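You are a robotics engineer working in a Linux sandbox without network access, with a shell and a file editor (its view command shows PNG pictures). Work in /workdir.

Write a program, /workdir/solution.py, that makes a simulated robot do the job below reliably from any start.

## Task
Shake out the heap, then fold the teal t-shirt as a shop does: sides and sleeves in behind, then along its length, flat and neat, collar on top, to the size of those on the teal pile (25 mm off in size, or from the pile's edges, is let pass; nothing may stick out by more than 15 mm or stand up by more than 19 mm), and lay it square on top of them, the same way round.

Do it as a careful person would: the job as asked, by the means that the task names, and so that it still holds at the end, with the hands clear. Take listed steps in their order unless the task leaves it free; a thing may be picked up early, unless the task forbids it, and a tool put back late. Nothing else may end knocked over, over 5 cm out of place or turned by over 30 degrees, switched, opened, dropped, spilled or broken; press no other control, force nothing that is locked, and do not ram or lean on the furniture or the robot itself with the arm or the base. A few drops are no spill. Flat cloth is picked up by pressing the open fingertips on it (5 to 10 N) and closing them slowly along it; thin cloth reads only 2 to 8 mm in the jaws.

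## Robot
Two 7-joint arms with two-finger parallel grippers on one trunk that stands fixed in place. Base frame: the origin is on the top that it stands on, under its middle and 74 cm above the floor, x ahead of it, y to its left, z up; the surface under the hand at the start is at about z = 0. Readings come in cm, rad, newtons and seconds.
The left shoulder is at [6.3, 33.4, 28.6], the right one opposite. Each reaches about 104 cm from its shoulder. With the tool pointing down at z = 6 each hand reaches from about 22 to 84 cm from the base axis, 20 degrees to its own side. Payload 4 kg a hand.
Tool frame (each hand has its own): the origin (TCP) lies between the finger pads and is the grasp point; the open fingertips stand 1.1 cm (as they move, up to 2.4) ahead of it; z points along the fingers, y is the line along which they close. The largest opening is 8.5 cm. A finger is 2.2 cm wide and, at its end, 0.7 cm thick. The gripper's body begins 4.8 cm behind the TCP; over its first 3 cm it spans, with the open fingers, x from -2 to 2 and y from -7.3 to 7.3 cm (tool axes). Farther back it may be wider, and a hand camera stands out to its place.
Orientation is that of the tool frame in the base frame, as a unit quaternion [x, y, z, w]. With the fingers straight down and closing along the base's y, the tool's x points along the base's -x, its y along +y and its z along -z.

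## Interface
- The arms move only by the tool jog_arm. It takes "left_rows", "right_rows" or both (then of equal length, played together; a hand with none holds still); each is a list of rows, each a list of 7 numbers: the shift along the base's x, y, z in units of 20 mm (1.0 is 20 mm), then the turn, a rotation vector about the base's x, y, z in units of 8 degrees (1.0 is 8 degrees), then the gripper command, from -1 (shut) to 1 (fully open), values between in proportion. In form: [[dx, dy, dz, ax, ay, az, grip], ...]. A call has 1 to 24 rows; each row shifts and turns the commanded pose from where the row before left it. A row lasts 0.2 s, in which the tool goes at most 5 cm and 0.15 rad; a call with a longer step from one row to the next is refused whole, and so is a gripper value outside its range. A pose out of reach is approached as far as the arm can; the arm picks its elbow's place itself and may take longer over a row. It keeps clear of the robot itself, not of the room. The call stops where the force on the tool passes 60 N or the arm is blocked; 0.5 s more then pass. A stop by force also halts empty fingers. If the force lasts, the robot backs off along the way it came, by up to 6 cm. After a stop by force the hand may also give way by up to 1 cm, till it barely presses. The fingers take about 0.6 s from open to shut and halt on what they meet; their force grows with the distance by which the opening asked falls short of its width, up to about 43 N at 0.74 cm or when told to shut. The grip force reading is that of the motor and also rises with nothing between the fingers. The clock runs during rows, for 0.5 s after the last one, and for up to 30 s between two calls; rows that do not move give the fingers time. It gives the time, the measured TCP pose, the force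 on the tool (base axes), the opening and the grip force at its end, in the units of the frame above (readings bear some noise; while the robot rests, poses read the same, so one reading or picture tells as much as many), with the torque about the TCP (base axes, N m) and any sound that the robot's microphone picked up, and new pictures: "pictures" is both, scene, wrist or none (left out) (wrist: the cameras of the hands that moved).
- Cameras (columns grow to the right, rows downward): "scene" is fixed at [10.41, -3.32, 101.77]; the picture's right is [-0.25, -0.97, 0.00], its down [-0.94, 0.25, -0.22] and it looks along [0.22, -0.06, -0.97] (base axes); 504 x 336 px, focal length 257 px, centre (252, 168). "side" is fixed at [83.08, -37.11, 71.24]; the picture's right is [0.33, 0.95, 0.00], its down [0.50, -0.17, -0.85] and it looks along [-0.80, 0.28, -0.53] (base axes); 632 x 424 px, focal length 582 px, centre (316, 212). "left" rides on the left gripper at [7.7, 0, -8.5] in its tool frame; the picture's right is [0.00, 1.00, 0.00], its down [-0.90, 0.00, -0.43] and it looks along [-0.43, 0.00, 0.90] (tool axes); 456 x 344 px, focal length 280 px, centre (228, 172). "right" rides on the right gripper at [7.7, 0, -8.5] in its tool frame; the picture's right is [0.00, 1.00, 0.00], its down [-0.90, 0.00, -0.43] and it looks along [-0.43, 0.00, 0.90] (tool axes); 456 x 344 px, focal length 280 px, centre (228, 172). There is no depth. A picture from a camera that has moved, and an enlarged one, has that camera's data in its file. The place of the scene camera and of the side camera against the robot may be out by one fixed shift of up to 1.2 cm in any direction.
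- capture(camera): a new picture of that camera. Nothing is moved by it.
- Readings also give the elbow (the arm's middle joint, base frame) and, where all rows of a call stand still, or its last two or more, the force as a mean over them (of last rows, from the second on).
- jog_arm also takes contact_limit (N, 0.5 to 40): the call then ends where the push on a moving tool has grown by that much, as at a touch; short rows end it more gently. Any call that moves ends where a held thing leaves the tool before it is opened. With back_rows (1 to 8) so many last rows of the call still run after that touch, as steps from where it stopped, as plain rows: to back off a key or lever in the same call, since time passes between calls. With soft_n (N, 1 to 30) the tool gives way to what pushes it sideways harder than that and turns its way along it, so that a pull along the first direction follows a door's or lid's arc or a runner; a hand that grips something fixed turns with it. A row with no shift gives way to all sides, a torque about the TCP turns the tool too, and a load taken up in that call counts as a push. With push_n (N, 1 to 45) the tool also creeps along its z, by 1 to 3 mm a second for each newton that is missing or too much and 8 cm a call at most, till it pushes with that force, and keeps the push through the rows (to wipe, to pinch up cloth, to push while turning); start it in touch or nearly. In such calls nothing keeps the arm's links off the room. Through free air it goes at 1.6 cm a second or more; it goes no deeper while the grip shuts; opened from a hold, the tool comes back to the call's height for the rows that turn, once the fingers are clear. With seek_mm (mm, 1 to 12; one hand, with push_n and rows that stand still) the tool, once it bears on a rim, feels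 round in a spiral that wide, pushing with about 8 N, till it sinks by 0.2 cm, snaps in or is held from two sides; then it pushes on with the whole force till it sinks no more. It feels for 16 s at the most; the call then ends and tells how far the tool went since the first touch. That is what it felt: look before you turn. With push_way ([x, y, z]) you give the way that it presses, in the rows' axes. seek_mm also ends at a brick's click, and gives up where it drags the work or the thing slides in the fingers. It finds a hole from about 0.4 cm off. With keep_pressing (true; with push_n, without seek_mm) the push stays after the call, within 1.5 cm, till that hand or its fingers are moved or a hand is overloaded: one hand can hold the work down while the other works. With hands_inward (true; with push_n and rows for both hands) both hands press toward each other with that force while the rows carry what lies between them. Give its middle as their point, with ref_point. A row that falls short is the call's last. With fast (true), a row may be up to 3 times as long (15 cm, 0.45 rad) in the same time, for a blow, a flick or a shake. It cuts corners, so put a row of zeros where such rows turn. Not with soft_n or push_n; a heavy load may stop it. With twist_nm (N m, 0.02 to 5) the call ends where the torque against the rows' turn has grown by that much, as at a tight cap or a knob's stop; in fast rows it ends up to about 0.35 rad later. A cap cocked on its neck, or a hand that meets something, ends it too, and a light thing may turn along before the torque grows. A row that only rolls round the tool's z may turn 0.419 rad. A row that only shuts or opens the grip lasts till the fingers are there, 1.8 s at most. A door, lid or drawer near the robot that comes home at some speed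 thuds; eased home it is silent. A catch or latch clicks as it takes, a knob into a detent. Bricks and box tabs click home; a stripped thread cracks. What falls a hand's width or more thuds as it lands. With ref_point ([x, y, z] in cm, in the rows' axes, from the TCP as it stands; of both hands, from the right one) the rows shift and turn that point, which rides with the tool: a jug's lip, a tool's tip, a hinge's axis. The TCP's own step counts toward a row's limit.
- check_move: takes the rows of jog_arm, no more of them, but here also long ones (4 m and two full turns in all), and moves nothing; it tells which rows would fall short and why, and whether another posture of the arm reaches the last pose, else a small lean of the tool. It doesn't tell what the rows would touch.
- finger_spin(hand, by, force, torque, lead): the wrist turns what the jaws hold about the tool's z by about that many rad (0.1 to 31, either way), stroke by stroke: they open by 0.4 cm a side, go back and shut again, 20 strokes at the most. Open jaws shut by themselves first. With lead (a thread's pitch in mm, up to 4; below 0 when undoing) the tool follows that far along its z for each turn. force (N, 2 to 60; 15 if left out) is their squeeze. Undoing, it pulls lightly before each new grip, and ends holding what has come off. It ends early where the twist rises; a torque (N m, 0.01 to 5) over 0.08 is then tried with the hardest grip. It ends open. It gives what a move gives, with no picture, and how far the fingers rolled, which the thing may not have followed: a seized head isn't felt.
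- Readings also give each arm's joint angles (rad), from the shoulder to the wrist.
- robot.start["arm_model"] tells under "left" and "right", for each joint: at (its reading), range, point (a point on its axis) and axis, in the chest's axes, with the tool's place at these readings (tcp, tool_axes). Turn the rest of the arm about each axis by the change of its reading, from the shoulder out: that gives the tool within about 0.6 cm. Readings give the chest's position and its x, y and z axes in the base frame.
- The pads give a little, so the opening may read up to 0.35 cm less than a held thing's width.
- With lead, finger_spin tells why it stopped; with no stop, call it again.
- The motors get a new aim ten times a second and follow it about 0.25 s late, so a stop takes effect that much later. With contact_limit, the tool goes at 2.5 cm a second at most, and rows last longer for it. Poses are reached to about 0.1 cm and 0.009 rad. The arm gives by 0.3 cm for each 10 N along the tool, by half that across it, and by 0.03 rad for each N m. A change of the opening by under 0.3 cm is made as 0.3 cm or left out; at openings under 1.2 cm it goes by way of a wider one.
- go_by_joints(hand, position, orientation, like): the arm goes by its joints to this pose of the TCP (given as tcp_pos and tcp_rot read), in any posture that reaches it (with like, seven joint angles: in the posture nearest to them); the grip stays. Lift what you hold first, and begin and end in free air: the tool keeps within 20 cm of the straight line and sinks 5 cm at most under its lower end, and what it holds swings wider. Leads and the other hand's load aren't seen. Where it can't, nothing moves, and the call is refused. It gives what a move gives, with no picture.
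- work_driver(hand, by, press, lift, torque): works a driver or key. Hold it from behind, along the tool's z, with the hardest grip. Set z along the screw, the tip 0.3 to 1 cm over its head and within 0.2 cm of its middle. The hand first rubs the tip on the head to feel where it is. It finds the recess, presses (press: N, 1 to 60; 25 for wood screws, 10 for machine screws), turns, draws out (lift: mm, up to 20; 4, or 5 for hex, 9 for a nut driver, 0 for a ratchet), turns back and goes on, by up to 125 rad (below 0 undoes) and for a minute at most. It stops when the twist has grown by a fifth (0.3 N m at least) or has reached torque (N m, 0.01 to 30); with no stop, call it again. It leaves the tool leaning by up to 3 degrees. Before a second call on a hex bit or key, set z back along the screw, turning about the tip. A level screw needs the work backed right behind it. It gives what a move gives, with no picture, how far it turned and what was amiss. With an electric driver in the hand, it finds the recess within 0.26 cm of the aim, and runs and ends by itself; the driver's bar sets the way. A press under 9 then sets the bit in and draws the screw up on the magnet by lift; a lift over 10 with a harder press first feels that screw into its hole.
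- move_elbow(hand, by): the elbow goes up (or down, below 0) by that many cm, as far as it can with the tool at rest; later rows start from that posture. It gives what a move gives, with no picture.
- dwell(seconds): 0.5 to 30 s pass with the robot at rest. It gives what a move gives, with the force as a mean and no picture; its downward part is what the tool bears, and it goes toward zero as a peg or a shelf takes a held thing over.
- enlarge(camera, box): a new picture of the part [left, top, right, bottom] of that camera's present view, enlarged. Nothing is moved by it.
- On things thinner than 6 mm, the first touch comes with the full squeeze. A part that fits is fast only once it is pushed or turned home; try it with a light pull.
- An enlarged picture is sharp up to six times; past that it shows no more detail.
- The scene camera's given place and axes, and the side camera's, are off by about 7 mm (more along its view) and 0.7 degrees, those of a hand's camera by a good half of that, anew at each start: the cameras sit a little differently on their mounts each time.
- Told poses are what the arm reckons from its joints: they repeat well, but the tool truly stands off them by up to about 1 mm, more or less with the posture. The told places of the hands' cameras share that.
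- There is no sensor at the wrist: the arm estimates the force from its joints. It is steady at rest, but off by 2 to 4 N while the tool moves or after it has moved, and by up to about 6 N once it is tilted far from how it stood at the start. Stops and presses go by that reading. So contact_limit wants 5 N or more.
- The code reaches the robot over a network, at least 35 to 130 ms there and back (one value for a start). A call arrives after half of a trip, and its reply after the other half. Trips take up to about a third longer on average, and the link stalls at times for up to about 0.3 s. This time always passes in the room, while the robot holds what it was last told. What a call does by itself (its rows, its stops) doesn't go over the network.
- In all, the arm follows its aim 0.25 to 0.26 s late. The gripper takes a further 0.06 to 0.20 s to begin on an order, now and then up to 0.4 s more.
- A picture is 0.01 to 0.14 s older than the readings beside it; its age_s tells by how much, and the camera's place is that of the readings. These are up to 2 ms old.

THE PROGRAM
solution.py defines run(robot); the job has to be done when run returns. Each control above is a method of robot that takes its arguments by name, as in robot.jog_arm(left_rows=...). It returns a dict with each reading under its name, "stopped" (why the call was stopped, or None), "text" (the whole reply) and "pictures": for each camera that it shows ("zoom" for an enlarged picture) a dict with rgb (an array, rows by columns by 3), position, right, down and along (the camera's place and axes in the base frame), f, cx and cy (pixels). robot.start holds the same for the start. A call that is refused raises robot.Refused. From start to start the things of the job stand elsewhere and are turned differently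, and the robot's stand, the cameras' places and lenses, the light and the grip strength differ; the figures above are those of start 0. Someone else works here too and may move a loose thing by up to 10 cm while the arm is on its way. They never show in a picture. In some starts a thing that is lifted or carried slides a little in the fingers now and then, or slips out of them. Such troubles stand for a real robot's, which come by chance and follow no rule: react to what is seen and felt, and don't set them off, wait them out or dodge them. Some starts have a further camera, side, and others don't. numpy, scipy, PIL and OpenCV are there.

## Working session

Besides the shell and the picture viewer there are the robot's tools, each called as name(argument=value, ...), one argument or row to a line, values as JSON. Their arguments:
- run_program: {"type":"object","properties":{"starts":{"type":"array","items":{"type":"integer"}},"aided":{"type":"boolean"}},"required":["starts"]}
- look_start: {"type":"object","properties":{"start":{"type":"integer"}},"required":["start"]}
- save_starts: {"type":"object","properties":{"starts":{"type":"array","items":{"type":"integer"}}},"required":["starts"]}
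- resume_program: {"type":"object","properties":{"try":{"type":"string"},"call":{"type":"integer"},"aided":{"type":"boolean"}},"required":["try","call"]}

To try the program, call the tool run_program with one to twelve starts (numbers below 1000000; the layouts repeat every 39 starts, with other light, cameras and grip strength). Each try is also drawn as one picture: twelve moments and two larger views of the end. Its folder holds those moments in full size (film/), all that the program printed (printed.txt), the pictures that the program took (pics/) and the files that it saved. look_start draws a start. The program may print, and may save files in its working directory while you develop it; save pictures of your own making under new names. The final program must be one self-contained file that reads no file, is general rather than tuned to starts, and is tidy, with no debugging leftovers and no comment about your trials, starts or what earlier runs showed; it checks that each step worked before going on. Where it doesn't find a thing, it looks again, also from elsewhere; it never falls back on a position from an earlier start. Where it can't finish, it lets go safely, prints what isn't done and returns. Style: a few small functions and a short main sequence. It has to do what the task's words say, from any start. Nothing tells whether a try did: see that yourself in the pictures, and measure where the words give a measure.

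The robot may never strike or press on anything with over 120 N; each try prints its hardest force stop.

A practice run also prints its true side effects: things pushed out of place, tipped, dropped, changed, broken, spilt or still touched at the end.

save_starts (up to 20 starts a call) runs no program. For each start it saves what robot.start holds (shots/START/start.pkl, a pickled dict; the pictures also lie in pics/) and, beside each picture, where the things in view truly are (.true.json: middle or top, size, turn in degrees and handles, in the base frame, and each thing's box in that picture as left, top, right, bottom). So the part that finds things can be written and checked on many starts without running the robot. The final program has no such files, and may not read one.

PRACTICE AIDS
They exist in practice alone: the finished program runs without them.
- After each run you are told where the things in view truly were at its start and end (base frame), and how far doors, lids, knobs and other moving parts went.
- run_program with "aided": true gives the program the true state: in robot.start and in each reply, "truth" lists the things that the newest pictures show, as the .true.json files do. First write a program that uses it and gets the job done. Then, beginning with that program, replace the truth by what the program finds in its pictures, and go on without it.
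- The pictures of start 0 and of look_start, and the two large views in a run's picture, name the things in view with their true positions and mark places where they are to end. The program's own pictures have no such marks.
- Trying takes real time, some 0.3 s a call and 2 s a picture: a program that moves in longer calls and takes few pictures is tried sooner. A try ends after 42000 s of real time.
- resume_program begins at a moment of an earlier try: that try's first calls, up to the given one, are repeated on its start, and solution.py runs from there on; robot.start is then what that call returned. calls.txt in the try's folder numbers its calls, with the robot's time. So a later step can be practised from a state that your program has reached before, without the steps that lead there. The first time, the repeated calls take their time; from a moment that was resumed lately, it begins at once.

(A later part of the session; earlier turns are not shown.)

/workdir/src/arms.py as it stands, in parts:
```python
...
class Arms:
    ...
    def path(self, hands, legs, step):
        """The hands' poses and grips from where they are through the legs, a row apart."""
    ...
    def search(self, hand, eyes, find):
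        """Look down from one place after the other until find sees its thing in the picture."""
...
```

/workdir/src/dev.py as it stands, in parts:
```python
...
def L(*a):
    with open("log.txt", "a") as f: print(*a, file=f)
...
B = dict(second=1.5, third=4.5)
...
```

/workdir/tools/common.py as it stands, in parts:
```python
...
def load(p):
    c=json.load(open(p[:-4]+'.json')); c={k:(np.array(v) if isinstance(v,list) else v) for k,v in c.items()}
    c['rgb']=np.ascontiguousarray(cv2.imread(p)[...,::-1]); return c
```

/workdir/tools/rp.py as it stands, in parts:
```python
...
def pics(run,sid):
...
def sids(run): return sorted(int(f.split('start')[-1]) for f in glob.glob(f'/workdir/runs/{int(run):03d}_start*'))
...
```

View /workdir/view/b.png

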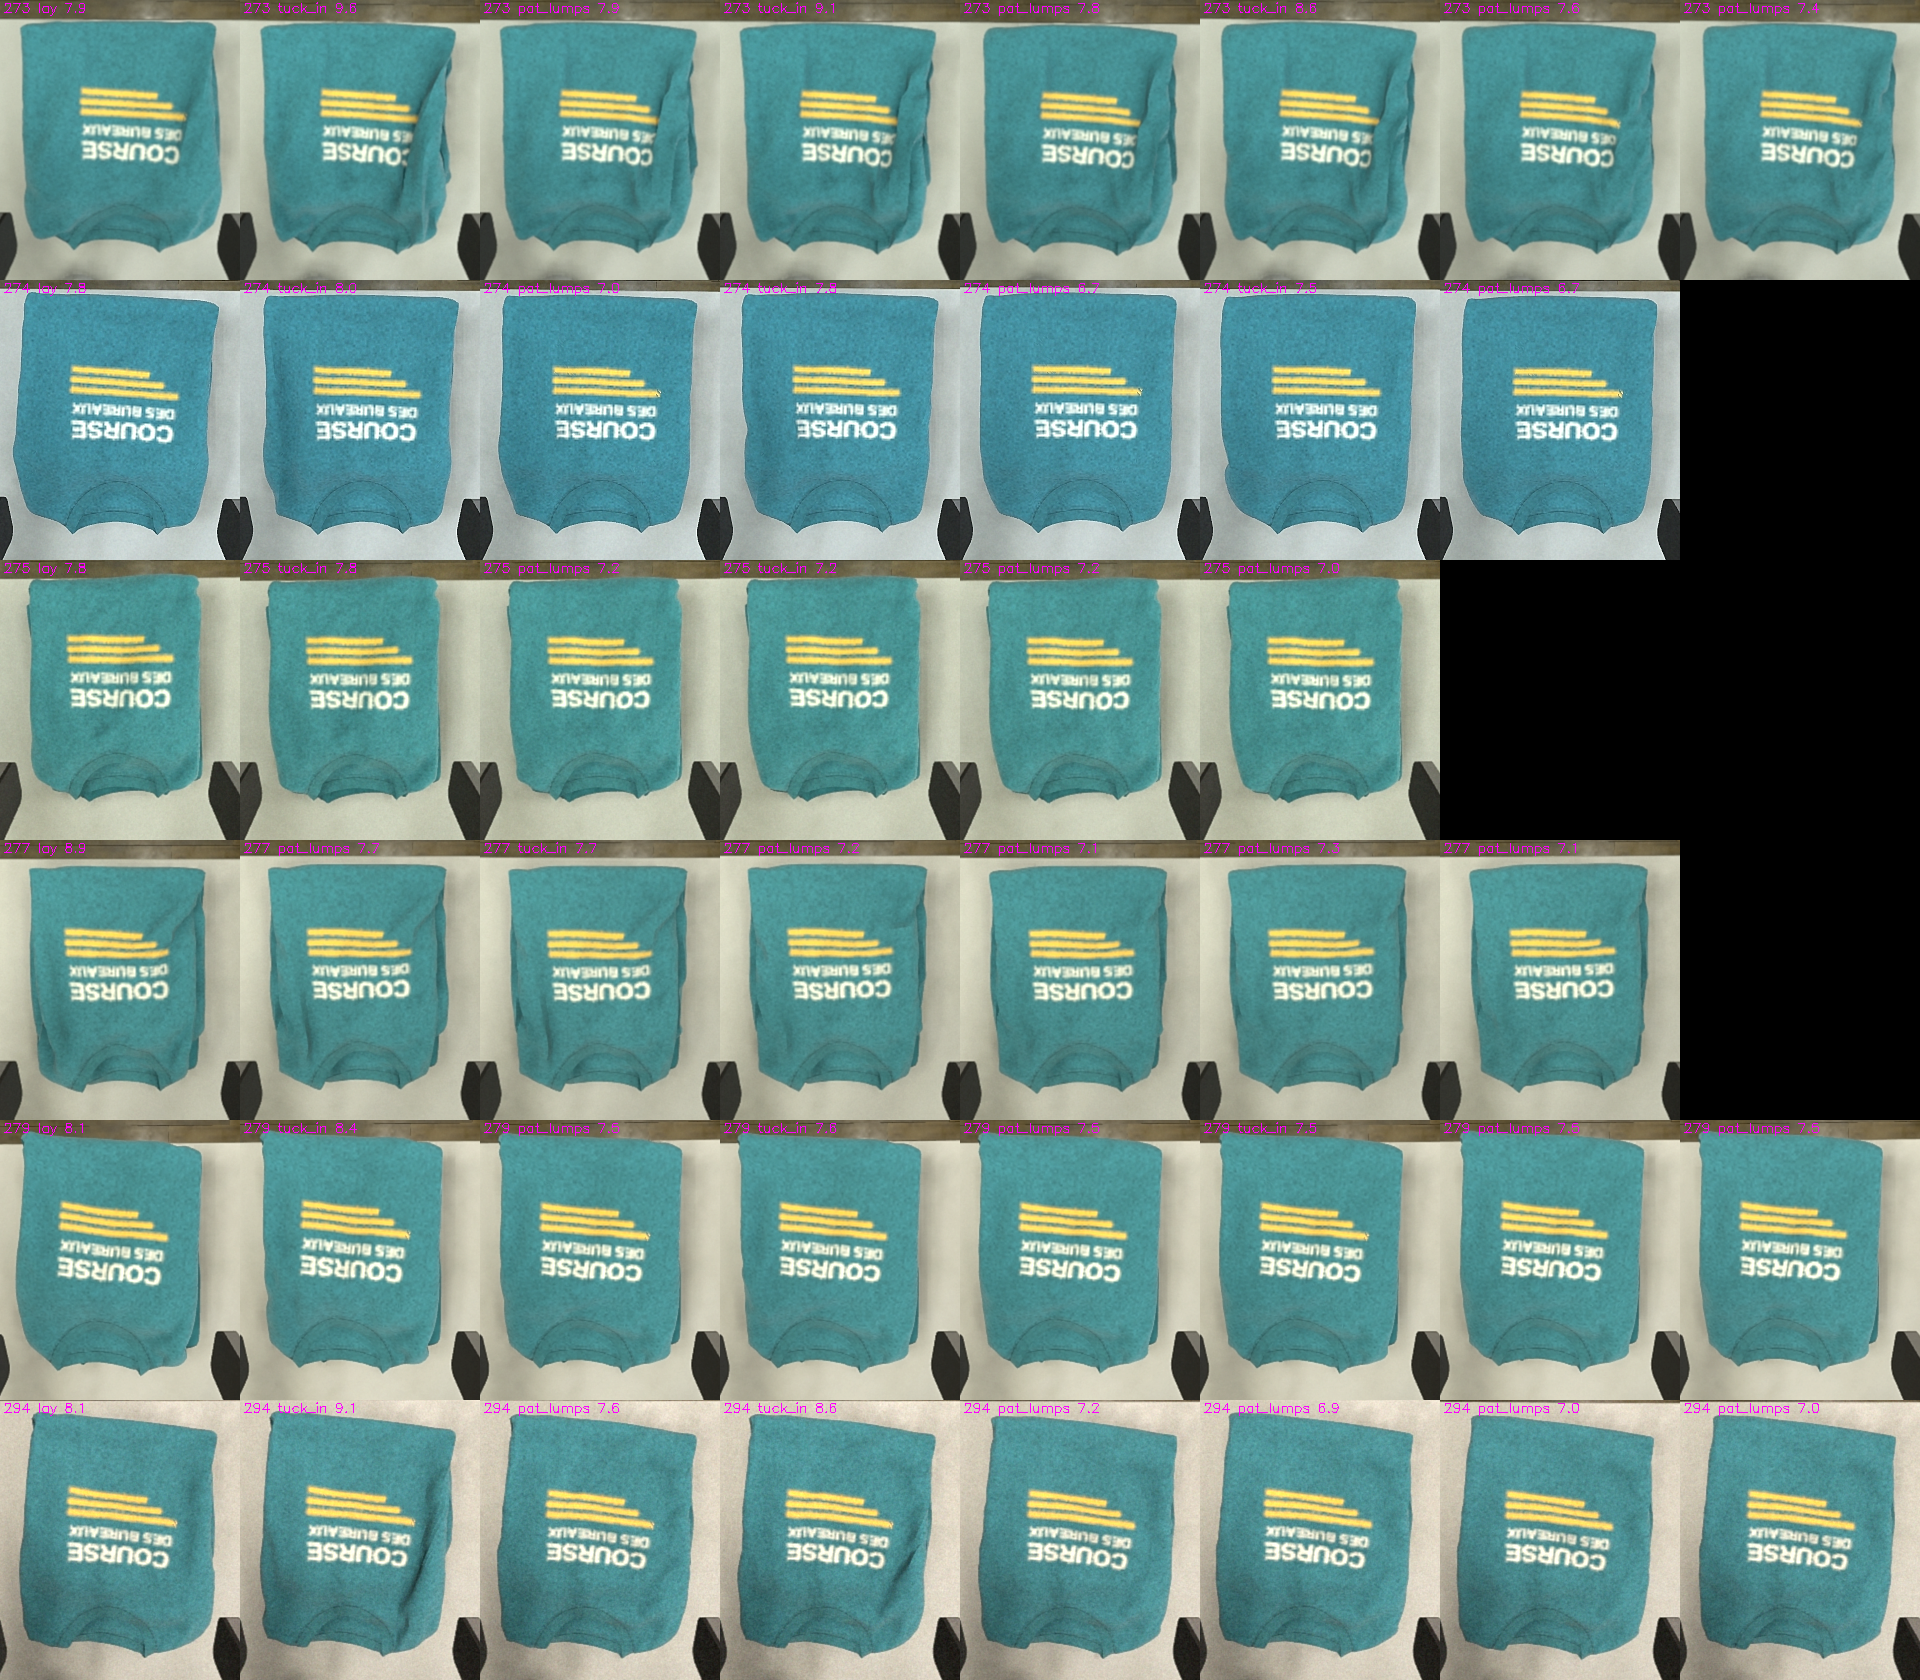

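View /workdir/view/a.png

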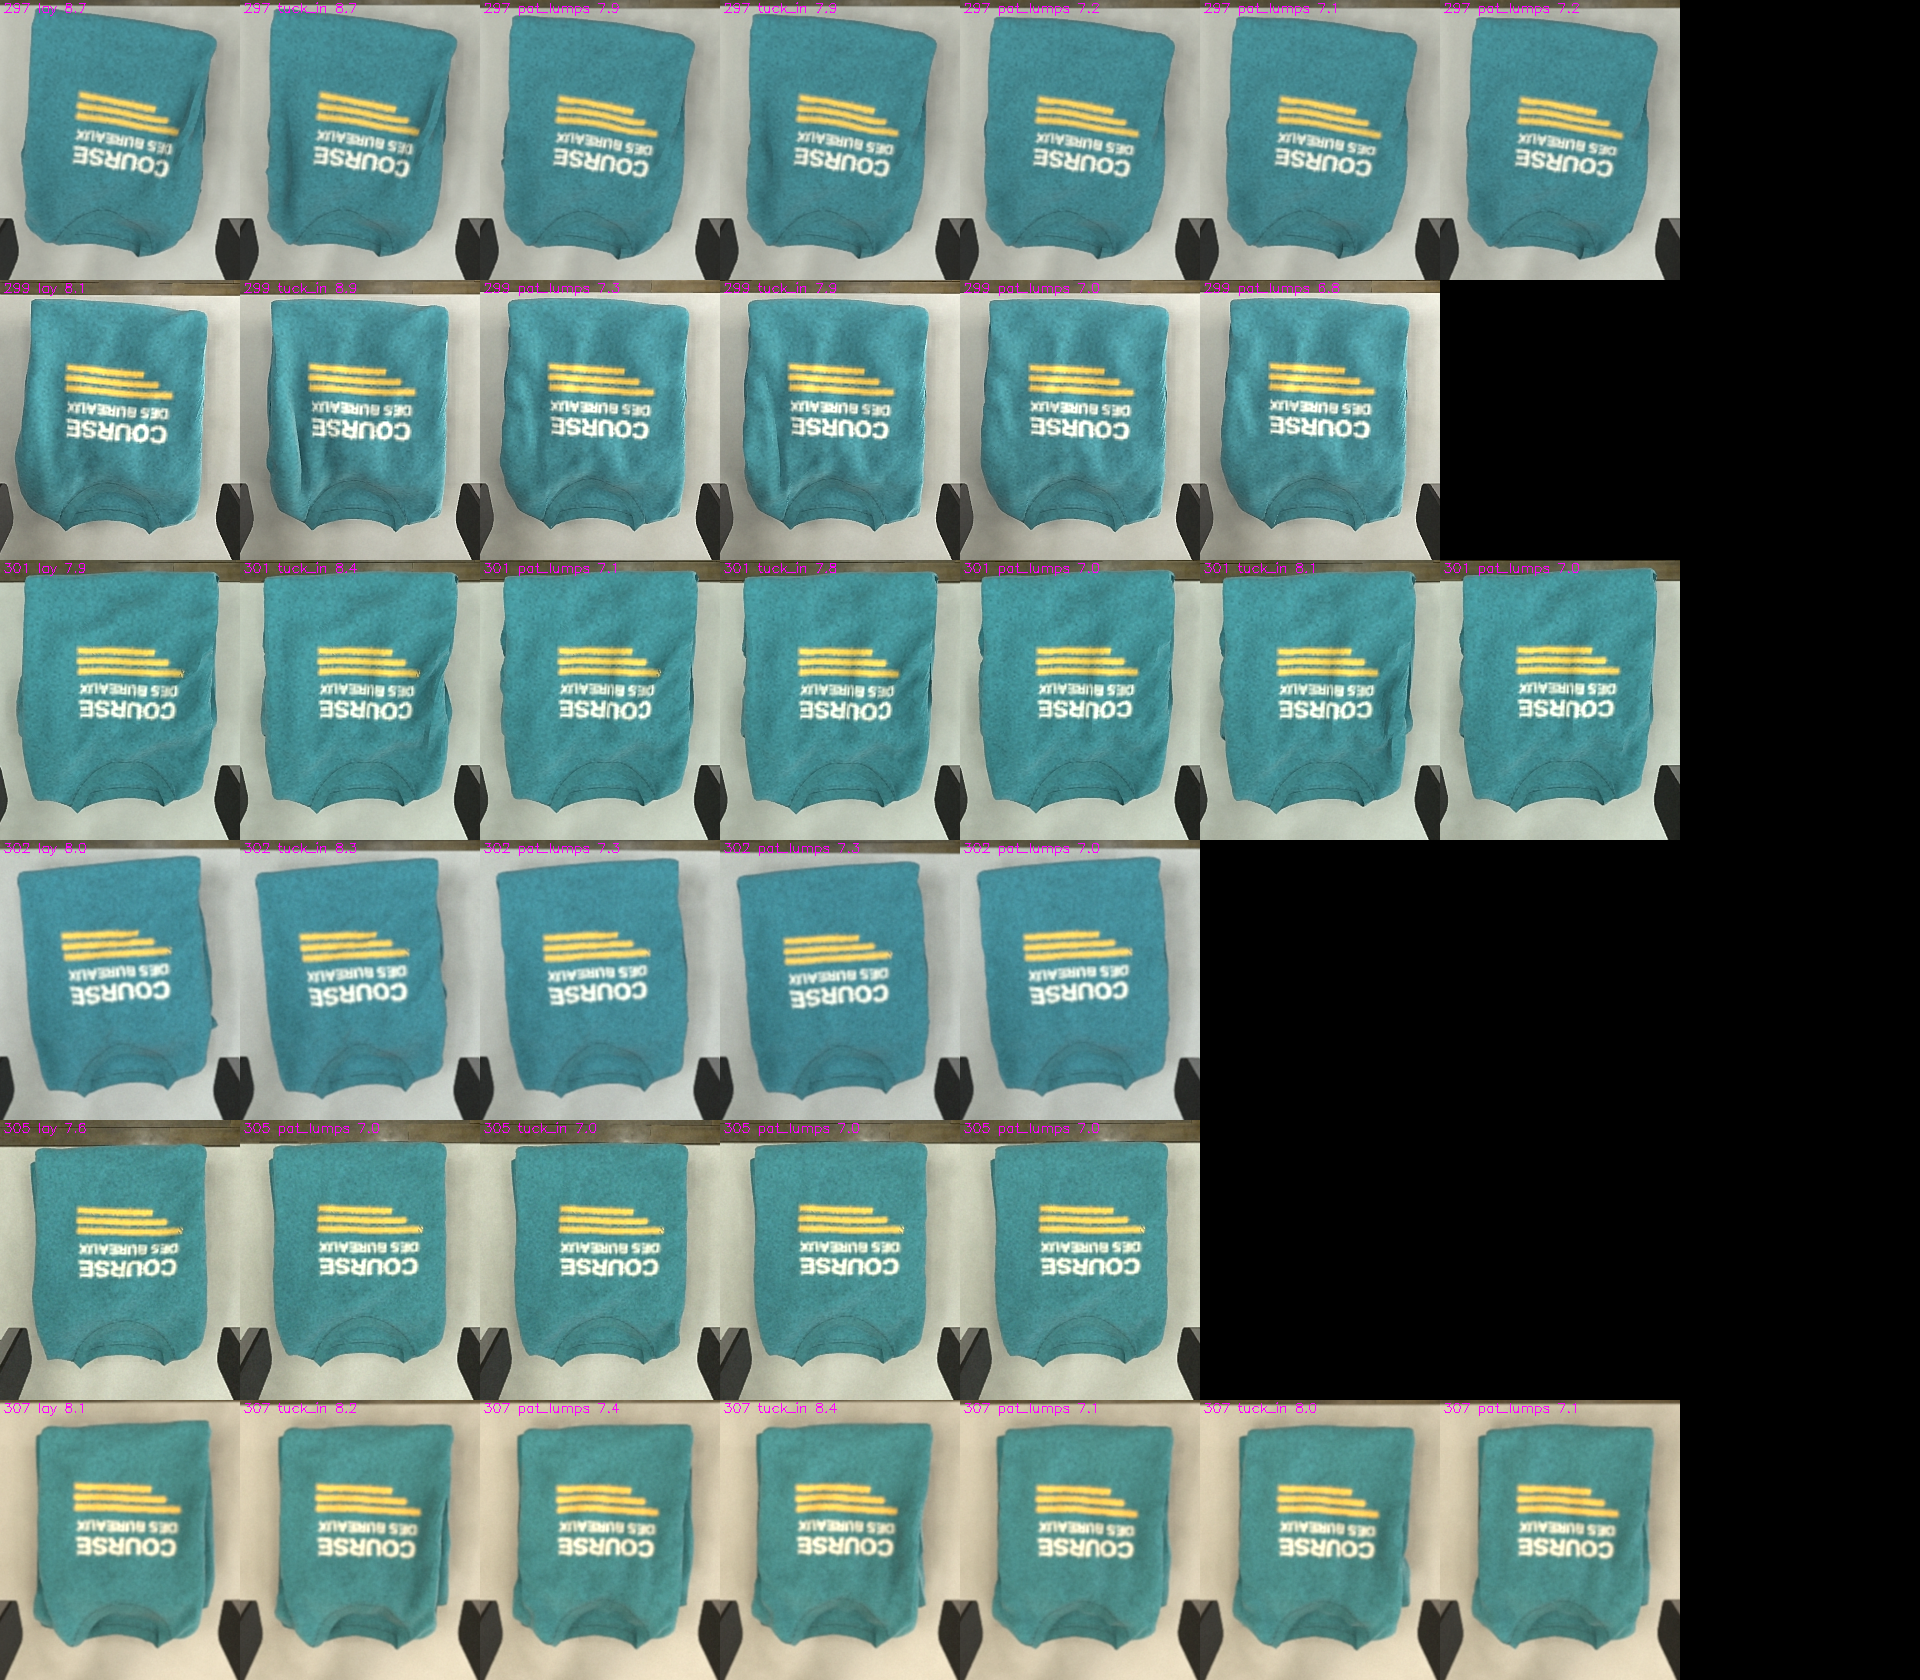

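```bash
cd /workdir; cat > tools/layfit.py <<'E'
import sys,re,numpy as np,pickle; sys.path.insert(0,'/workdir/tools')
from rp import pics,sids
way=lambda h:np.array([np.cos(np.radians(h)),np.sin(np.radians(h))])
rows=[]
for run in sys.argv[1:]:
  for sid in sids(run):
    log=open(f'/workdir/runs/{int(run):03d}_start{sid}/log.txt').read()
    PP=pics(run,sid); L=[p for p in PP if re.search('^(end|pat|tidy)',p[0]) and p[2]]
    m=re.findall(r'## skew (.*)',log); P=eval(re.search(r'## true (.*)',log).group(1))
    if not L or not m or not P: continue
    S={k:float(v) for k,v in (x.split('=') for x in m[-1].split())}
    c,yaw=max(P,key=lambda p:p[0][2]); h=(yaw+180)%180-90
    f=lambda p:np.array([(np.array(p[:2])-c[:2])@way(h),(np.array(p[:2])-c[:2])@way(h+90)])
    t=L[0][2]; B=np.array([f(p) for p in t['box']]); s=B[np.argsort(B[:,0])]; near,far=s[:2][np.argsort(s[:2,1])],s[2:][np.argsort(s[2:,1])]
    pm=re.findall(r'## pile pile=\{middle=(\[.*?\]) heading=(\S+)',log)[-1]; pe=f(eval(pm[0])); he=float(pm[1])-h
    hem=np.array([f(p) for p in t['own_corners'][:2]]); n=f(t['neck'])
    # packet on the table, in the frame of its fold
    k=[p for p in PP if p[0].startswith('check_packet') and p[2]][-1][2]; K=np.array(k['box'])[:,:2]; K=K[np.argsort(K[:,1])]; F=K[2:][np.argsort(-K[2:,0])]; N=K[:2]
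    a=(F[1]-F[0]); a/=np.linalg.norm(a); g=lambda p:(np.array(p[:2])-F.mean(0))@a
    M={k_:float(v) for k_,v in (x.split('=') for x in re.findall(r'## measures (.*)',log)[0].split())}
    r=dict(run=int(run),sid=sid,skew=S['skew'],lean=S.get('lean',0),sq=S['square']-h,reach=np.hypot(c[0]-6,c[1]+33),px=c[0],py=c[1],h=h,half=S.get('half',0),pev=pe[1],he=he,tneck=g(k['neck']),tnear=np.mean([g(p) for p in N]),them=np.mean([g(p) for p in k['own_corners'][:2]]),themw=abs(g(k['own_corners'][0])-g(k['own_corners'][1])),
      nu=n[0],nv=n[1],nearv=near[:,1].mean(),hemv=hem[:,1].mean(),hemw=abs(hem[1,1]-hem[0,1]),hemu=hem[:,0].mean(),farv=far[:,1].mean(),faru=far[:,0].mean(),fang=-np.degrees(np.arctan2(far[1,0]-far[0,0],far[1,1]-far[0,1])),L=M.get('left_side',0),R=M.get('right_side',0))
    rows.append(r)
print(' '.join(f'{k:>5s}' for k in rows[0]))
for r in rows: print(' '.join(f'{v:5.1f}' if isinstance(v,float) else f'{v:5d}' for v in r.values()))
pickle.dump(rows,open('/workdir/old/lay.pkl','wb'))
E
python tools/layfit.py 022 023 024 025; for v in 22 23 24; do grep -nE "skew|start =|last =" old/src$v/main.py | cut -c1-190; done
```

```text
  run   sid  skew  lean    sq reach    px    py     h  half   pev    he tneck tnear  them themw    nu    nv nearv  hemv  hemw  hemu  farv  faru  fang     L     R
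   22   158  -1.0  -2.3  -7.4  83.3  46.4  39.9   4.0   9.8  -0.1   0.1   1.3   2.2   1.8   5.8 -15.0   1.0   2.8   5.3  15.5 -10.3  -1.3  18.9  -2.9   1.8  -0.5
   22   159  -0.4  -1.8  -6.3  84.1  48.7  39.5  -4.0   9.8  -0.3  -0.1   1.1   1.7   2.7   7.9 -13.8  -0.1   4.3   4.4  16.9  -9.4  -1.0  19.5  -1.0   2.5  -0.7
   22   162  -1.4  -2.8  -9.6  86.0  52.2  39.5   1.0  10.4   0.0  -1.0   1.8   1.5   0.7   7.7 -16.0   1.8   2.7   5.4  18.1  -8.0  -0.7  19.5  -5.9   2.6  -0.6
   22   163  -0.8  -0.8  -4.5  74.0  44.4  30.3   6.0  10.6   0.2  -0.4  -0.7  -1.7  -2.0  13.6 -16.0   0.5   1.3   3.0  22.1  -7.3  -0.9  20.1  -1.0   0.5   2.4
   22   164  -1.1  -2.4  -7.3  82.2  49.7  36.6   1.0  10.2   1.0   0.2   1.3   1.2   0.6   8.9 -15.6  -0.5   0.2   6.8  19.4  -9.1   0.8  19.5  -1.7   3.5  -0.3
   22   166  -1.9  -0.4  -4.7  63.6  41.9  19.5   2.0   9.6  -0.5  -1.4   0.8   0.9  -1.9  14.0 -15.1  -0.9   1.5   2.5  15.8 -10.7  -2.7  18.2  -5.2  -0.8   0.5
   22   169   0.8   1.3  -1.0  70.5  49.8  22.3   7.0  10.5   0.3  -1.4   0.1  -0.8  -3.0   9.9 -16.1  -2.5  -2.4   2.0  18.2  -7.6  -0.1  19.7   4.4  -0.1   3.6
   22   177   1.3   2.8   3.7  62.4  39.0  20.0  -4.0  10.3  -0.2  -0.1  -0.6  -1.1  -0.2   7.3 -14.5  -5.3  -3.3  -1.9  16.7  -8.8  -0.7  19.1   8.5  -1.1   4.1
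   22   178   0.3   1.8   1.7  62.8  40.2  19.7   0.0  10.7   0.1  -0.0  -0.3  -0.6   0.0  10.6 -16.5  -2.4  -1.6  -4.2  22.9  -9.9  -0.3  18.2   4.2  -0.8   3.5
   22   182  -0.4  -1.9  -5.5  84.9  50.7  39.2  -1.0  10.1   0.2   1.0   0.9   0.6   0.5   7.4 -16.6   1.6   1.0   4.2  19.4 -10.3   0.8  19.0   0.5   1.4  -0.6
   22   186  -0.2  -0.4  -2.7  75.8  48.3  29.9  -9.0  11.2   0.6   0.7   0.6   0.5  -1.0  14.4 -15.5  -1.1  -1.0   3.4  16.7  -8.4   0.2  19.7   1.8   1.2   1.3
   22   193  -1.7  -1.4  -5.1  72.2  42.2  29.5   1.0  10.0  -0.1   0.2   0.9  -0.4   1.4   5.2 -16.5   1.3   2.0   1.5  13.5  -9.0  -0.2  18.0  -1.0   1.0  -0.1
   23   195  -0.3   0.9  -0.5  65.1  36.8  24.4   0.0   9.4  -0.1  -0.0   1.4   0.9   2.1   4.8 -16.6  -0.2   0.5   0.4  12.5 -13.6  -0.2  16.4  -1.4  -0.2  -0.1
   23   202  -0.7  -0.7  -3.8  74.0  44.4  30.3   6.0  10.5   0.3   0.0  -0.6  -0.0  -1.8  10.0 -17.5   2.6   1.0   0.5  17.0  -9.8  -0.7  18.6  -3.3   0.9   0.7
   23   203   0.0  -0.9  -5.5  82.2  49.7  36.6   1.0   9.9   0.4  -1.0  -1.0   1.0  -2.3   7.6 -16.0   2.3   1.6   3.4  15.1 -10.1   0.0  18.0  -1.7   0.6  -0.2
   23   204  -1.1  -0.5  -2.6  69.9  44.9  25.1   6.0  10.2   0.4   0.8   1.0  -0.2   0.3  11.2 -16.2  -1.6   0.0   0.9  17.9 -10.7   0.4  17.7   0.8  -0.2   1.1
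   23   208  -0.2   0.2  -2.0  70.5  49.8  22.3   7.0  10.1   0.6  -0.0   0.2   0.1  -2.5  12.8 -17.1   0.3   0.3   1.1  15.0 -11.3   0.6  17.8   0.4   0.4   1.1
   23   211  -0.9  -1.1  -5.8  77.7  52.2  29.5   1.0  10.4  -0.3  -1.0   1.1   0.3  -2.1  13.1 -17.4   0.7   0.1   4.1  19.5  -9.2   0.1  17.8  -3.6   2.6  -0.2
   23   214  -1.1  -2.0  -5.7  81.5  41.4  40.4   3.0   9.9   0.8   1.0  -0.0   1.2  -2.7  13.3 -17.1   1.5   1.5   3.5  19.9 -10.8   0.8  17.4  -0.8   1.5  -0.2
   23   217   0.7   2.0   2.0  62.8  40.2  19.7   0.0  10.0  -0.1  -0.0   0.8   1.1   0.2   8.0 -17.0  -2.2  -0.8  -0.0  14.7 -11.1   0.6  16.9   4.4  -0.9   2.5
   23   225   0.1  -0.1  -1.8  75.8  48.3  29.9  -9.0  10.4   0.7   0.9   0.3   0.6   1.2   6.7 -17.8   1.1   0.0   0.9  22.2 -11.8   0.7  17.2   1.2   0.9   1.3
   24   234  -0.7   0.4  -1.4  65.2  36.9  24.4   0.0  10.1   0.4  -0.0  -0.0  -0.7  -0.4   8.5 -14.2  -1.1  -1.5   1.6  17.1  -9.1   0.4  18.4   2.0  -0.1   3.0
   24   236  -0.1  -1.2  -5.2  83.3  46.4  39.9   4.0  10.1   0.4  -0.2   0.4   0.9  -1.1  13.3 -15.6   2.1   0.9   3.2  18.7 -10.2   0.2  19.2  -3.3   1.1  -0.3
   24   240  -0.5  -1.8  -7.3  86.0  52.2  39.5   1.0   9.7  -0.3  -1.0   0.1   1.7   0.9   5.6 -16.1   1.1   1.5   2.9  14.4  -9.2  -1.2  18.9  -5.3   0.8  -0.8
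   24   241  -0.5  -0.3  -3.7  74.0  44.4  30.3   6.0   9.8  -0.5  -0.6  -0.1   1.0   0.3   7.5 -14.9   1.0   0.5   0.6  15.5  -9.5  -1.1  19.3  -0.1  -0.6   1.6
   24   245   0.1   0.5  -0.7  71.0  50.7  22.2   6.0  10.2   0.3   0.6  -0.2  -0.5  -0.3   4.5 -16.3  -0.2   1.4   0.1  14.3 -10.2   0.7  18.6   2.2   0.4  -0.1
   24   249  -1.3  -1.7  -7.2  79.1  47.2  34.5   1.0  10.0  -0.0  -1.0   0.3   2.9  -0.2  13.3 -15.6   1.4   1.9   2.5  18.6  -7.5  -0.8  19.4  -0.8   0.4   1.1
   24   250  -0.5  -0.9  -5.4  77.7  52.2  29.5   1.0  11.0   0.3  -1.0   1.2   1.5   0.6   9.7 -17.1   1.4   1.1   2.5  22.6  -9.3  -0.1  18.4  -3.5   1.8   0.1
   24   253  -0.9  -1.7  -5.6  81.5  41.4  40.4   3.0   9.9   0.6   0.6   0.7   1.3  -1.8  16.7 -16.8   2.1  -0.5   0.7  23.2  -8.6   0.5  19.3   0.6   1.2   2.2
   24   254   0.5   0.8  -1.6  70.9  46.5  25.2   1.0  10.1  -0.0  -1.0   0.3   0.7   0.3  10.1 -15.8   0.1  -0.8   0.9  17.3  -7.4  -0.9  19.1   0.6  -0.2   0.8
   24   255  -0.2   1.2   0.2  62.4  39.0  20.0  -4.0   9.5  -0.4  -0.1   0.8   1.3   1.7   7.3 -16.1  -1.5  -0.2  -0.1  18.5 -10.4  -0.5  17.9   4.2  -0.6   3.5
   24   259   0.5   0.0  -2.4  77.3  43.0  34.9   0.0   9.5   0.5   0.0  -0.6   0.2  -2.8  10.8 -15.1  -0.0   1.6   2.1  11.7 -11.8   0.2  17.7  -1.9  -0.8  -0.4
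   24   264   0.1  -0.1  -3.1  75.8  48.3  29.9  -9.0   9.8   0.1  -0.5  -0.9  -1.2  -1.9   8.3 -16.1   0.1   2.0   3.2  20.0  -9.2  -0.7  18.7  -0.2   1.5   0.7
   25   273  -0.2   0.9  -0.5  65.2  36.9  24.4   0.0  10.6   0.5   0.0  -0.4  -1.9  -0.0  14.3 -16.5   0.7   0.2   0.3  18.1  -8.8   0.6  18.1   1.0   1.0   2.3
   25   274  -1.1  -1.4  -5.0  77.3  50.3  30.3  -1.0  10.8   0.3   0.4   0.8   1.5   0.9   9.0 -16.6   0.5   2.3   3.0  17.4  -8.5   0.2  19.0  -2.4   2.6  -0.3
   25   275  -0.6  -1.6  -6.2  83.3  46.4  39.9   4.0   9.5   0.4  -0.2   0.4   2.5   2.1   8.0 -14.3   1.5   1.6   2.3  15.3 -10.3  -0.8  19.5  -3.5   1.4  -0.6
   25   277   0.2   0.2  -1.9  74.6  46.4  29.7   0.0   9.8  -0.0  -0.0  -0.3  -0.2   1.2   5.5 -16.4   0.4   1.1   1.5  13.9 -10.6   0.1  17.7  -0.9  -0.2   0.2
   25   279  -0.3  -1.7  -7.2  86.0  52.2  39.5   1.0  10.2   0.7  -1.0   0.3   0.1  -0.4  10.9 -16.6   3.7   3.1   3.0  15.1  -7.8   0.5  18.4  -5.4   1.9  -0.4
   25   294  -0.4   1.0  -0.2  62.4  39.0  20.0  -4.0  10.4   0.6  -0.1   0.2  -0.9  -1.3  14.9 -17.1   1.7   0.0  -0.3  21.8  -8.4   0.7  18.4  -0.3   0.8   1.8
   25   297  -0.9  -0.1  -3.1  68.7  44.6  23.8  -3.0   9.9   0.4  -0.4  -1.2  -0.7  -1.4  10.8 -17.6   3.5   2.1   3.6  20.6  -6.8   0.1  18.3  -6.2   1.3  -0.4
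   25   299  -0.5  -1.8  -5.3  84.9  50.7  39.2  -1.0   9.9   0.3   1.0   0.1   0.7   4.4  10.9 -16.2   1.5   1.5   2.1  22.5 -11.0   0.2  18.3  -2.0   2.0  -0.8
   25   301   0.2   0.5  -2.3  70.7  47.2  24.5   1.0  11.2   0.4  -1.0  -1.5  -0.2  -1.8  12.5 -16.1   0.5   0.8   4.1  24.6  -4.8  -0.7  19.5  -1.4   2.2   1.7
   25   302   0.7   1.1  -0.2  70.0  45.2  25.0   5.0  10.4   0.5  -0.2  -0.2  -0.6   0.5   9.1 -17.2   0.9   0.8   0.8  18.4  -9.1   0.1  18.4  -1.0   0.6   1.2
   25   305   1.6   1.3  -0.5  74.9  47.2  29.5   1.0   9.5  -0.0  -1.0  -1.4  -1.0  -0.8   6.8 -15.5  -0.2  -0.2   1.6  15.4  -9.8  -0.6  18.1  -0.3  -0.3   0.3
   25   307   1.7   2.2   3.1  68.1  48.9  19.9  -2.0   9.4   0.1   0.6  -0.9  -0.6  -3.5  14.6 -15.4   0.2   0.1  -0.2  16.5  -9.7  -0.4  18.7   3.7  -0.4   3.0
273:    last = origin + (2 * pile.length - LENGTH + 3.7) * u + 1.0 * way(bearing(u) + 90) + 2.5 * UP
303:    half, skew = np.linalg.norm(across) / 2, np.clip((collar - middle) @ unit(across) - 0.14 * (reach - 74.5), -2.8, 2.8)
304:    hang, lifted, square = pile.top + box.length + 2.5 - bite, middle - 12 * u, pile.heading + 2.2 * skew - 2.4
305:    start = pile.middle - 17 * e - (1.15 * skew + 0.1) * way(pile.heading + 90)
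306:    last = pile.middle + (box.length / 2 + 1.6 - bite) * e - 0.3 * way(pile.heading + 90) + (pile.top + 2) * UP
307:    note("skew", skew=(collar - middle) @ unit(across), lean=skew, square=square, half=half, reach=reach)
277:    last = origin + (2 * pile.length - LENGTH + 3.7) * u + 1.0 * way(bearing(u) + 90) + 2.5 * UP
315:    half, skew = np.linalg.norm(across) / 2, np.clip(0.9 * (collar - middle) @ unit(across) - 0.12 * (reach - 74.5), -2.5, 2.5)
316:    hang, lifted, square = pile.top + box.length + 2.5 - bite, middle - 12 * u, pile.heading + 2.2 * skew - 2.4
317:    start = pile.middle - 17 * e - (0.45 * skew + 0.1) * way(pile.heading + 90)
318:    last = pile.middle + (box.length / 2 + 1.6 - bite) * e - 0.3 * way(pile.heading + 90) + (pile.top + 2) * UP
319:    note("skew", skew=(collar - middle) @ unit(across), lean=skew, square=square, half=half, reach=reach)
274:    last = origin + (2 * pile.length - LENGTH + 3.7) * u + 1.0 * way(bearing(u) + 90) + 2.5 * UP
304:    half, skew = np.linalg.norm(across) / 2, np.clip(0.9 * (collar - middle) @ unit(across) - 0.12 * (reach - 74.5), -2.5, 2.5)
305:    hang, lifted, square = pile.top + box.length + 2.5 - bite, middle - 12 * u, pile.heading + 2.2 * skew - 2.4
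306:    start = pile.middle - 16.3 * e - (0.45 * skew + 0.1) * way(pile.heading + 90)
307:    last = pile.middle + (box.length / 2 + 2.3 - bite) * e - 0.3 * way(pile.heading + 90) + (pile.top + 2) * UP
308:    note("skew", skew=(collar - middle) @ unit(across), lean=skew, square=square, half=half, reach=reach)
```

```bash
cd /workdir; python tools/rp.py view/a.png 4 1.0 raw 025 all '^check_packet'
```

```text
(no output)
```

View /workdir/view/a.png

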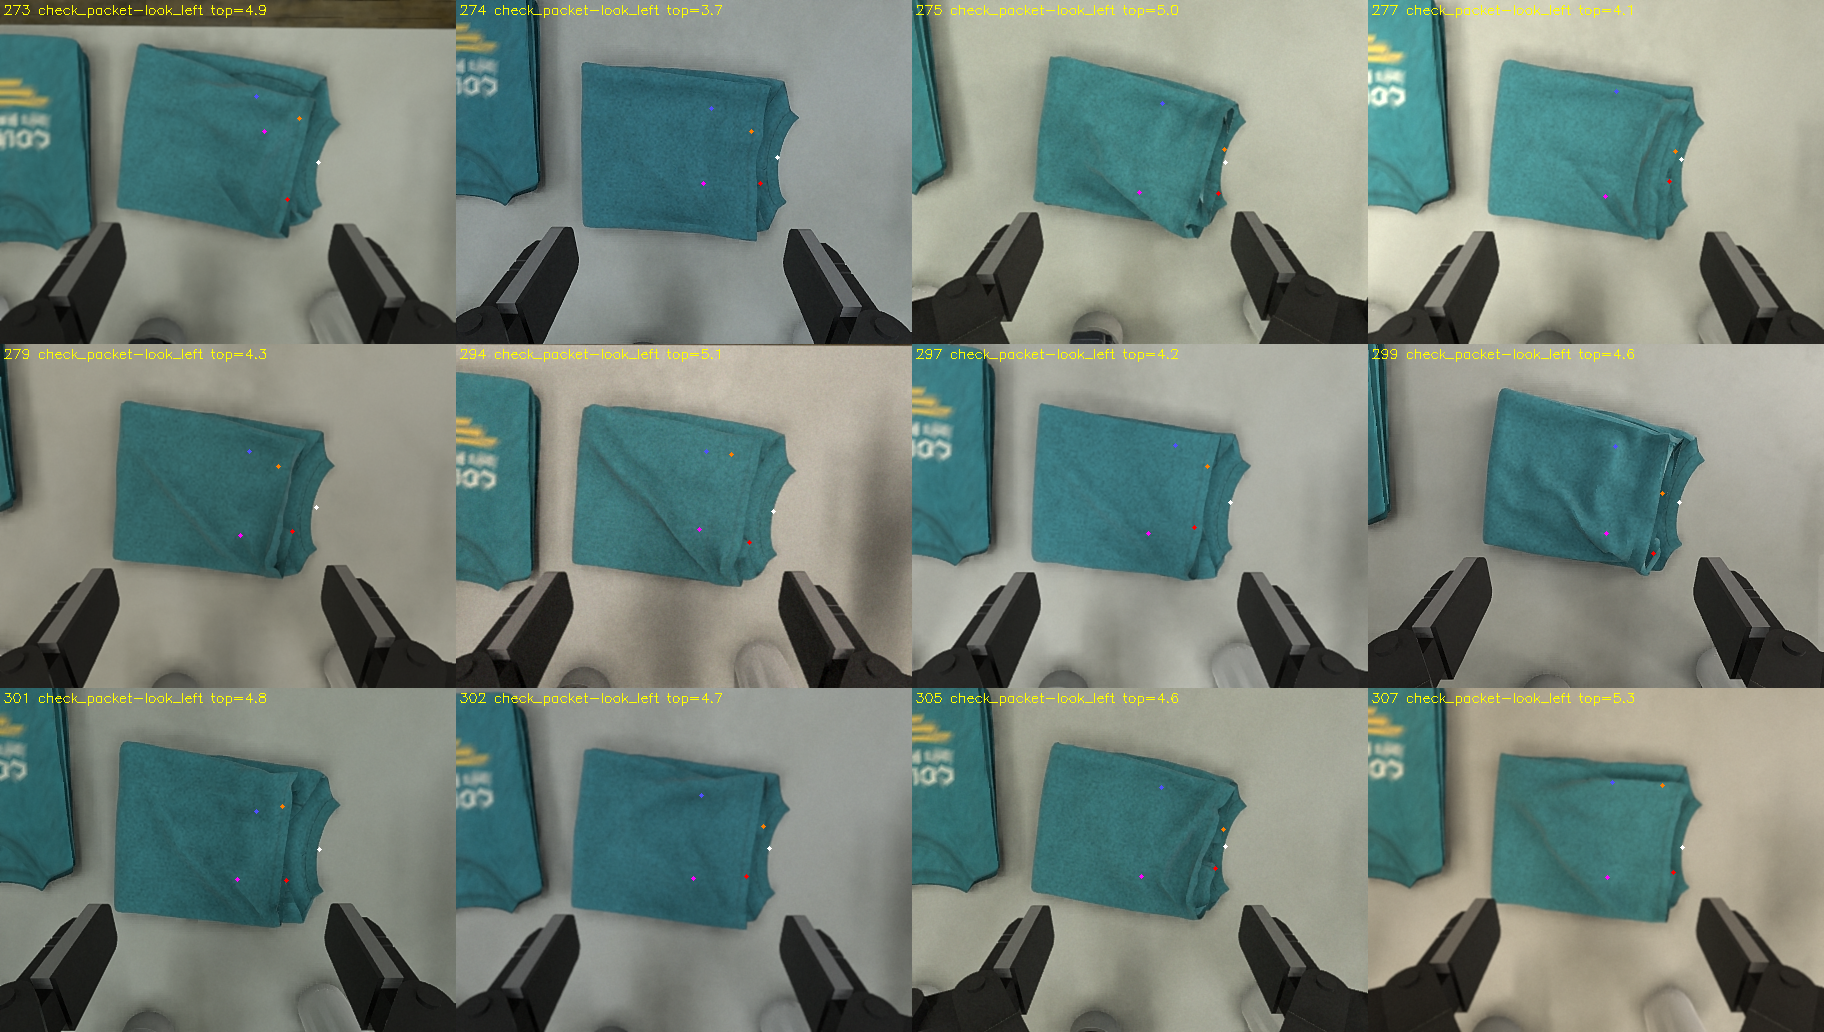

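```bash
cd /workdir; for r in 016 017 018 019 020 021; do echo $r; f=$(ls -d runs/${r}_*|head -1); grep -nE "skew|start = pile|last = pile|^V =" $f/solution.py | cut -c1-200; grep -h "## skew" runs/${r}_*/log.txt | head -2; done
```

```text
016
735:V = SimpleNamespace()
017
652:    start = pile.middle - (box.length / 2 + V.drag) * e
653:    last = pile.middle + (box.length / 2 - s.bite - 0.4 * (V.put_z - 1)) * e
727:V = SimpleNamespace()
018
658:    start, last = pile.middle - V.start * e, pile.middle + (box.length / 2 + 2 - s.bite) * e
716:V = SimpleNamespace()
019
766:    start = pile.middle - V.start * e + V.left * way(pile.heading + 90)
767:    last = pile.middle + (box.length / 2 + 1.6 - bite) * e + (pile.top + V.put_z) * UP
893:V = SimpleNamespace()
020
804:    start = pile.middle - V.start * e + V.left * way(pile.heading + 90)
805:    last = pile.middle + (box.length / 2 + 1.6 - bite) * e + V.last_left * way(pile.heading + 90) + (pile.top + V.put_z) * UP
936:V = SimpleNamespace()
021
821:    half, skew = np.linalg.norm(across) / 2, np.clip((collar - middle) @ unit(across), -2.5, 2.5)
822:    hang, lifted, square = pile.top + box.length + 2.5 - bite, middle - 12 * u, pile.heading + 2.4 * skew - 2
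823:    start = pile.middle - 17 * e - (0.7 * skew + 0.2) * way(pile.heading + 90)
824:    last = pile.middle + (box.length / 2 + 1.6 - bite) * e - 0.3 * way(pile.heading + 90) + (pile.top + 2) * UP
825:    note("skew", skew=skew, square=square)
## skew skew=-0.28 square=-2.68
## skew skew=-0.29 square=1.39
```

```bash
cd /workdir; cat > /tmp/fit.py <<'E'
import pickle,numpy as np
R=pickle.load(open('/workdir/old/lay.pkl','rb'))
for r in R:
    r['side']=(r['L']-r['R'])/2+r['pev']; r['rc']=r['reach']-74.5; r['mix']=(r['side']+r['nearv']+r['nv'])/3
    r['st']=-((1.15 if r['run']==22 else 0.45)*r['lean']+0.1)+r['pev']-16.5*np.radians(r['he'])
def fit(y,xs,runs):
    D=[r for r in R if r['run'] in runs]; X=np.array([[r[x] for x in xs]+[1] for r in D]); Y=np.array([r[y] for r in D])
    b=np.linalg.lstsq(X,Y,rcond=None)[0]; res=Y-X@b; s=np.sqrt(res@res/(len(Y)-len(b))); se=s*np.sqrt(np.diag(np.linalg.inv(X.T@X)))
    print(f'{y:6s} n={len(Y)} mean {Y.mean():5.2f} sd {Y.std():.2f} -> {s:.2f} :',' '.join(f'{x}={v:.2f}±{e:.2f}' for x,v,e in zip(xs+['1'],b,se)))
for y in ('side','nearv','nv','hemv','mix','fang','farv'):
    fit(y,['skew','rc'],(23,24,25)); fit(y,['skew','rc','pev','he'],(23,24,25)); fit(y,['skew','rc','sq','st'],(22,23,24,25)); fit(y,['tneck','skew','rc','pev'],(23,24,25)); print()
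fit('hemw',['themw','half'],(22,23,24,25))
E
python /tmp/fit.py
```

```text
side   n=33 mean  0.22 sd 1.05 -> 0.78 : skew=-0.34±0.20 rc=0.09±0.02 1=0.18±0.14
side   n=33 mean  0.22 sd 1.05 -> 0.64 : skew=-0.31±0.17 rc=0.08±0.02 pev=1.53±0.38 he=-0.23±0.19 1=-0.24±0.16
side   n=45 mean  0.18 sd 1.24 -> 0.68 : skew=-0.41±0.36 rc=0.11±0.05 sq=0.26±0.17 st=0.70±0.17 1=0.61±0.45
side   n=33 mean  0.22 sd 1.05 -> 0.65 : tneck=-0.07±0.18 skew=-0.33±0.20 rc=0.08±0.02 pev=1.31±0.37 1=-0.14±0.15

nearv  n=33 mean  0.77 sd 1.01 -> 0.84 : skew=-0.16±0.22 rc=0.08±0.02 1=0.76±0.15
nearv  n=33 mean  0.77 sd 1.01 -> 0.85 : skew=-0.18±0.22 rc=0.07±0.02 pev=0.50±0.51 he=-0.24±0.26 1=0.59±0.22
nearv  n=45 mean  0.73 sd 1.43 -> 1.08 : skew=0.06±0.57 rc=0.00±0.08 sq=-0.22±0.27 st=0.31±0.28 1=-0.10±0.73
nearv  n=33 mean  0.77 sd 1.01 -> 0.81 : tneck=-0.44±0.22 skew=-0.39±0.24 rc=0.07±0.02 pev=0.11±0.45 1=0.70±0.18

nv     n=33 mean  0.78 sd 1.32 -> 1.11 : skew=-0.33±0.29 rc=0.10±0.03 1=0.74±0.20
nv     n=33 mean  0.78 sd 1.32 -> 0.96 : skew=-0.35±0.25 rc=0.08±0.03 pev=1.89±0.57 he=-0.68±0.29 1=0.15±0.24
nv     n=45 mean  0.42 sd 1.64 -> 1.32 : skew=0.01±0.69 rc=0.04±0.09 sq=-0.08±0.32 st=0.51±0.34 1=-0.05±0.88
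nv     n=33 mean  0.78 sd 1.32 -> 0.98 : tneck=-0.56±0.27 skew=-0.58±0.29 rc=0.09±0.03 pev=1.09±0.54 1=0.43±0.22

hemv   n=33 mean  1.71 sd 1.35 -> 1.07 : skew=-0.34±0.28 rc=0.11±0.03 1=1.67±0.20
hemv   n=33 mean  1.71 sd 1.35 -> 0.95 : skew=-0.44±0.25 rc=0.09±0.03 pev=0.76±0.57 he=-0.92±0.29 1=1.31±0.24
hemv   n=45 mean  1.97 sd 1.97 -> 1.01 : skew=1.57±0.53 rc=-0.15±0.07 sq=-0.72±0.25 st=1.12±0.26 1=-0.40±0.68
hemv   n=33 mean  1.71 sd 1.35 -> 1.00 : tneck=-0.70±0.28 skew=-0.71±0.30 rc=0.11±0.03 pev=-0.29±0.56 1=1.69±0.22

mix    n=33 mean  0.59 sd 0.98 -> 0.71 : skew=-0.28±0.18 rc=0.09±0.02 1=0.56±0.13
mix    n=33 mean  0.59 sd 0.98 -> 0.60 : skew=-0.28±0.16 rc=0.08±0.02 pev=1.30±0.36 he=-0.39±0.18 1=0.17±0.15
mix    n=45 mean  0.44 sd 1.26 -> 0.78 : skew=-0.11±0.41 rc=0.05±0.05 sq=-0.01±0.19 st=0.51±0.20 1=0.15±0.52
mix    n=33 mean  0.59 sd 0.98 -> 0.60 : tneck=-0.36±0.17 skew=-0.43±0.18 rc=0.08±0.02 pev=0.83±0.33 1=0.33±0.13

fang   n=33 mean -0.85 sd 2.57 -> 2.01 : skew=0.91±0.52 rc=-0.20±0.05 1=-0.72±0.37
fang   n=33 mean -0.85 sd 2.57 -> 1.73 : skew=1.11±0.45 rc=-0.16±0.05 pev=-1.75±1.03 he=1.88±0.52 1=0.06±0.44
fang   n=45 mean -0.61 sd 3.03 -> 1.94 : skew=-1.78±1.02 rc=0.31±0.13 sq=1.64±0.48 st=-0.29±0.50 1=4.37±1.30
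fang   n=33 mean -0.85 sd 2.57 -> 2.01 : tneck=0.80±0.55 skew=1.34±0.61 rc=-0.19±0.05 pev=0.12±1.12 1=-0.69±0.45

farv   n=33 mean -0.03 sd 0.58 -> 0.60 : skew=-0.15±0.16 rc=-0.01±0.02 1=-0.06±0.11
farv   n=33 mean -0.03 sd 0.58 -> 0.40 : skew=-0.07±0.11 rc=-0.02±0.01 pev=1.02±0.24 he=0.28±0.12 1=-0.25±0.10
farv   n=45 mean -0.16 sd 0.72 -> 0.57 : skew=-1.01±0.30 rc=0.16±0.04 sq=0.73±0.14 st=0.46±0.15 1=1.74±0.38
farv   n=33 mean -0.03 sd 0.58 -> 0.39 : tneck=0.30±0.11 skew=0.07±0.12 rc=-0.02±0.01 pev=1.38±0.22 1=-0.37±0.09

hemw   n=45 mean 17.79 sd 3.04 -> 2.46 : themw=0.34±0.12 half=2.92±0.87 1=-15.11±8.55
```

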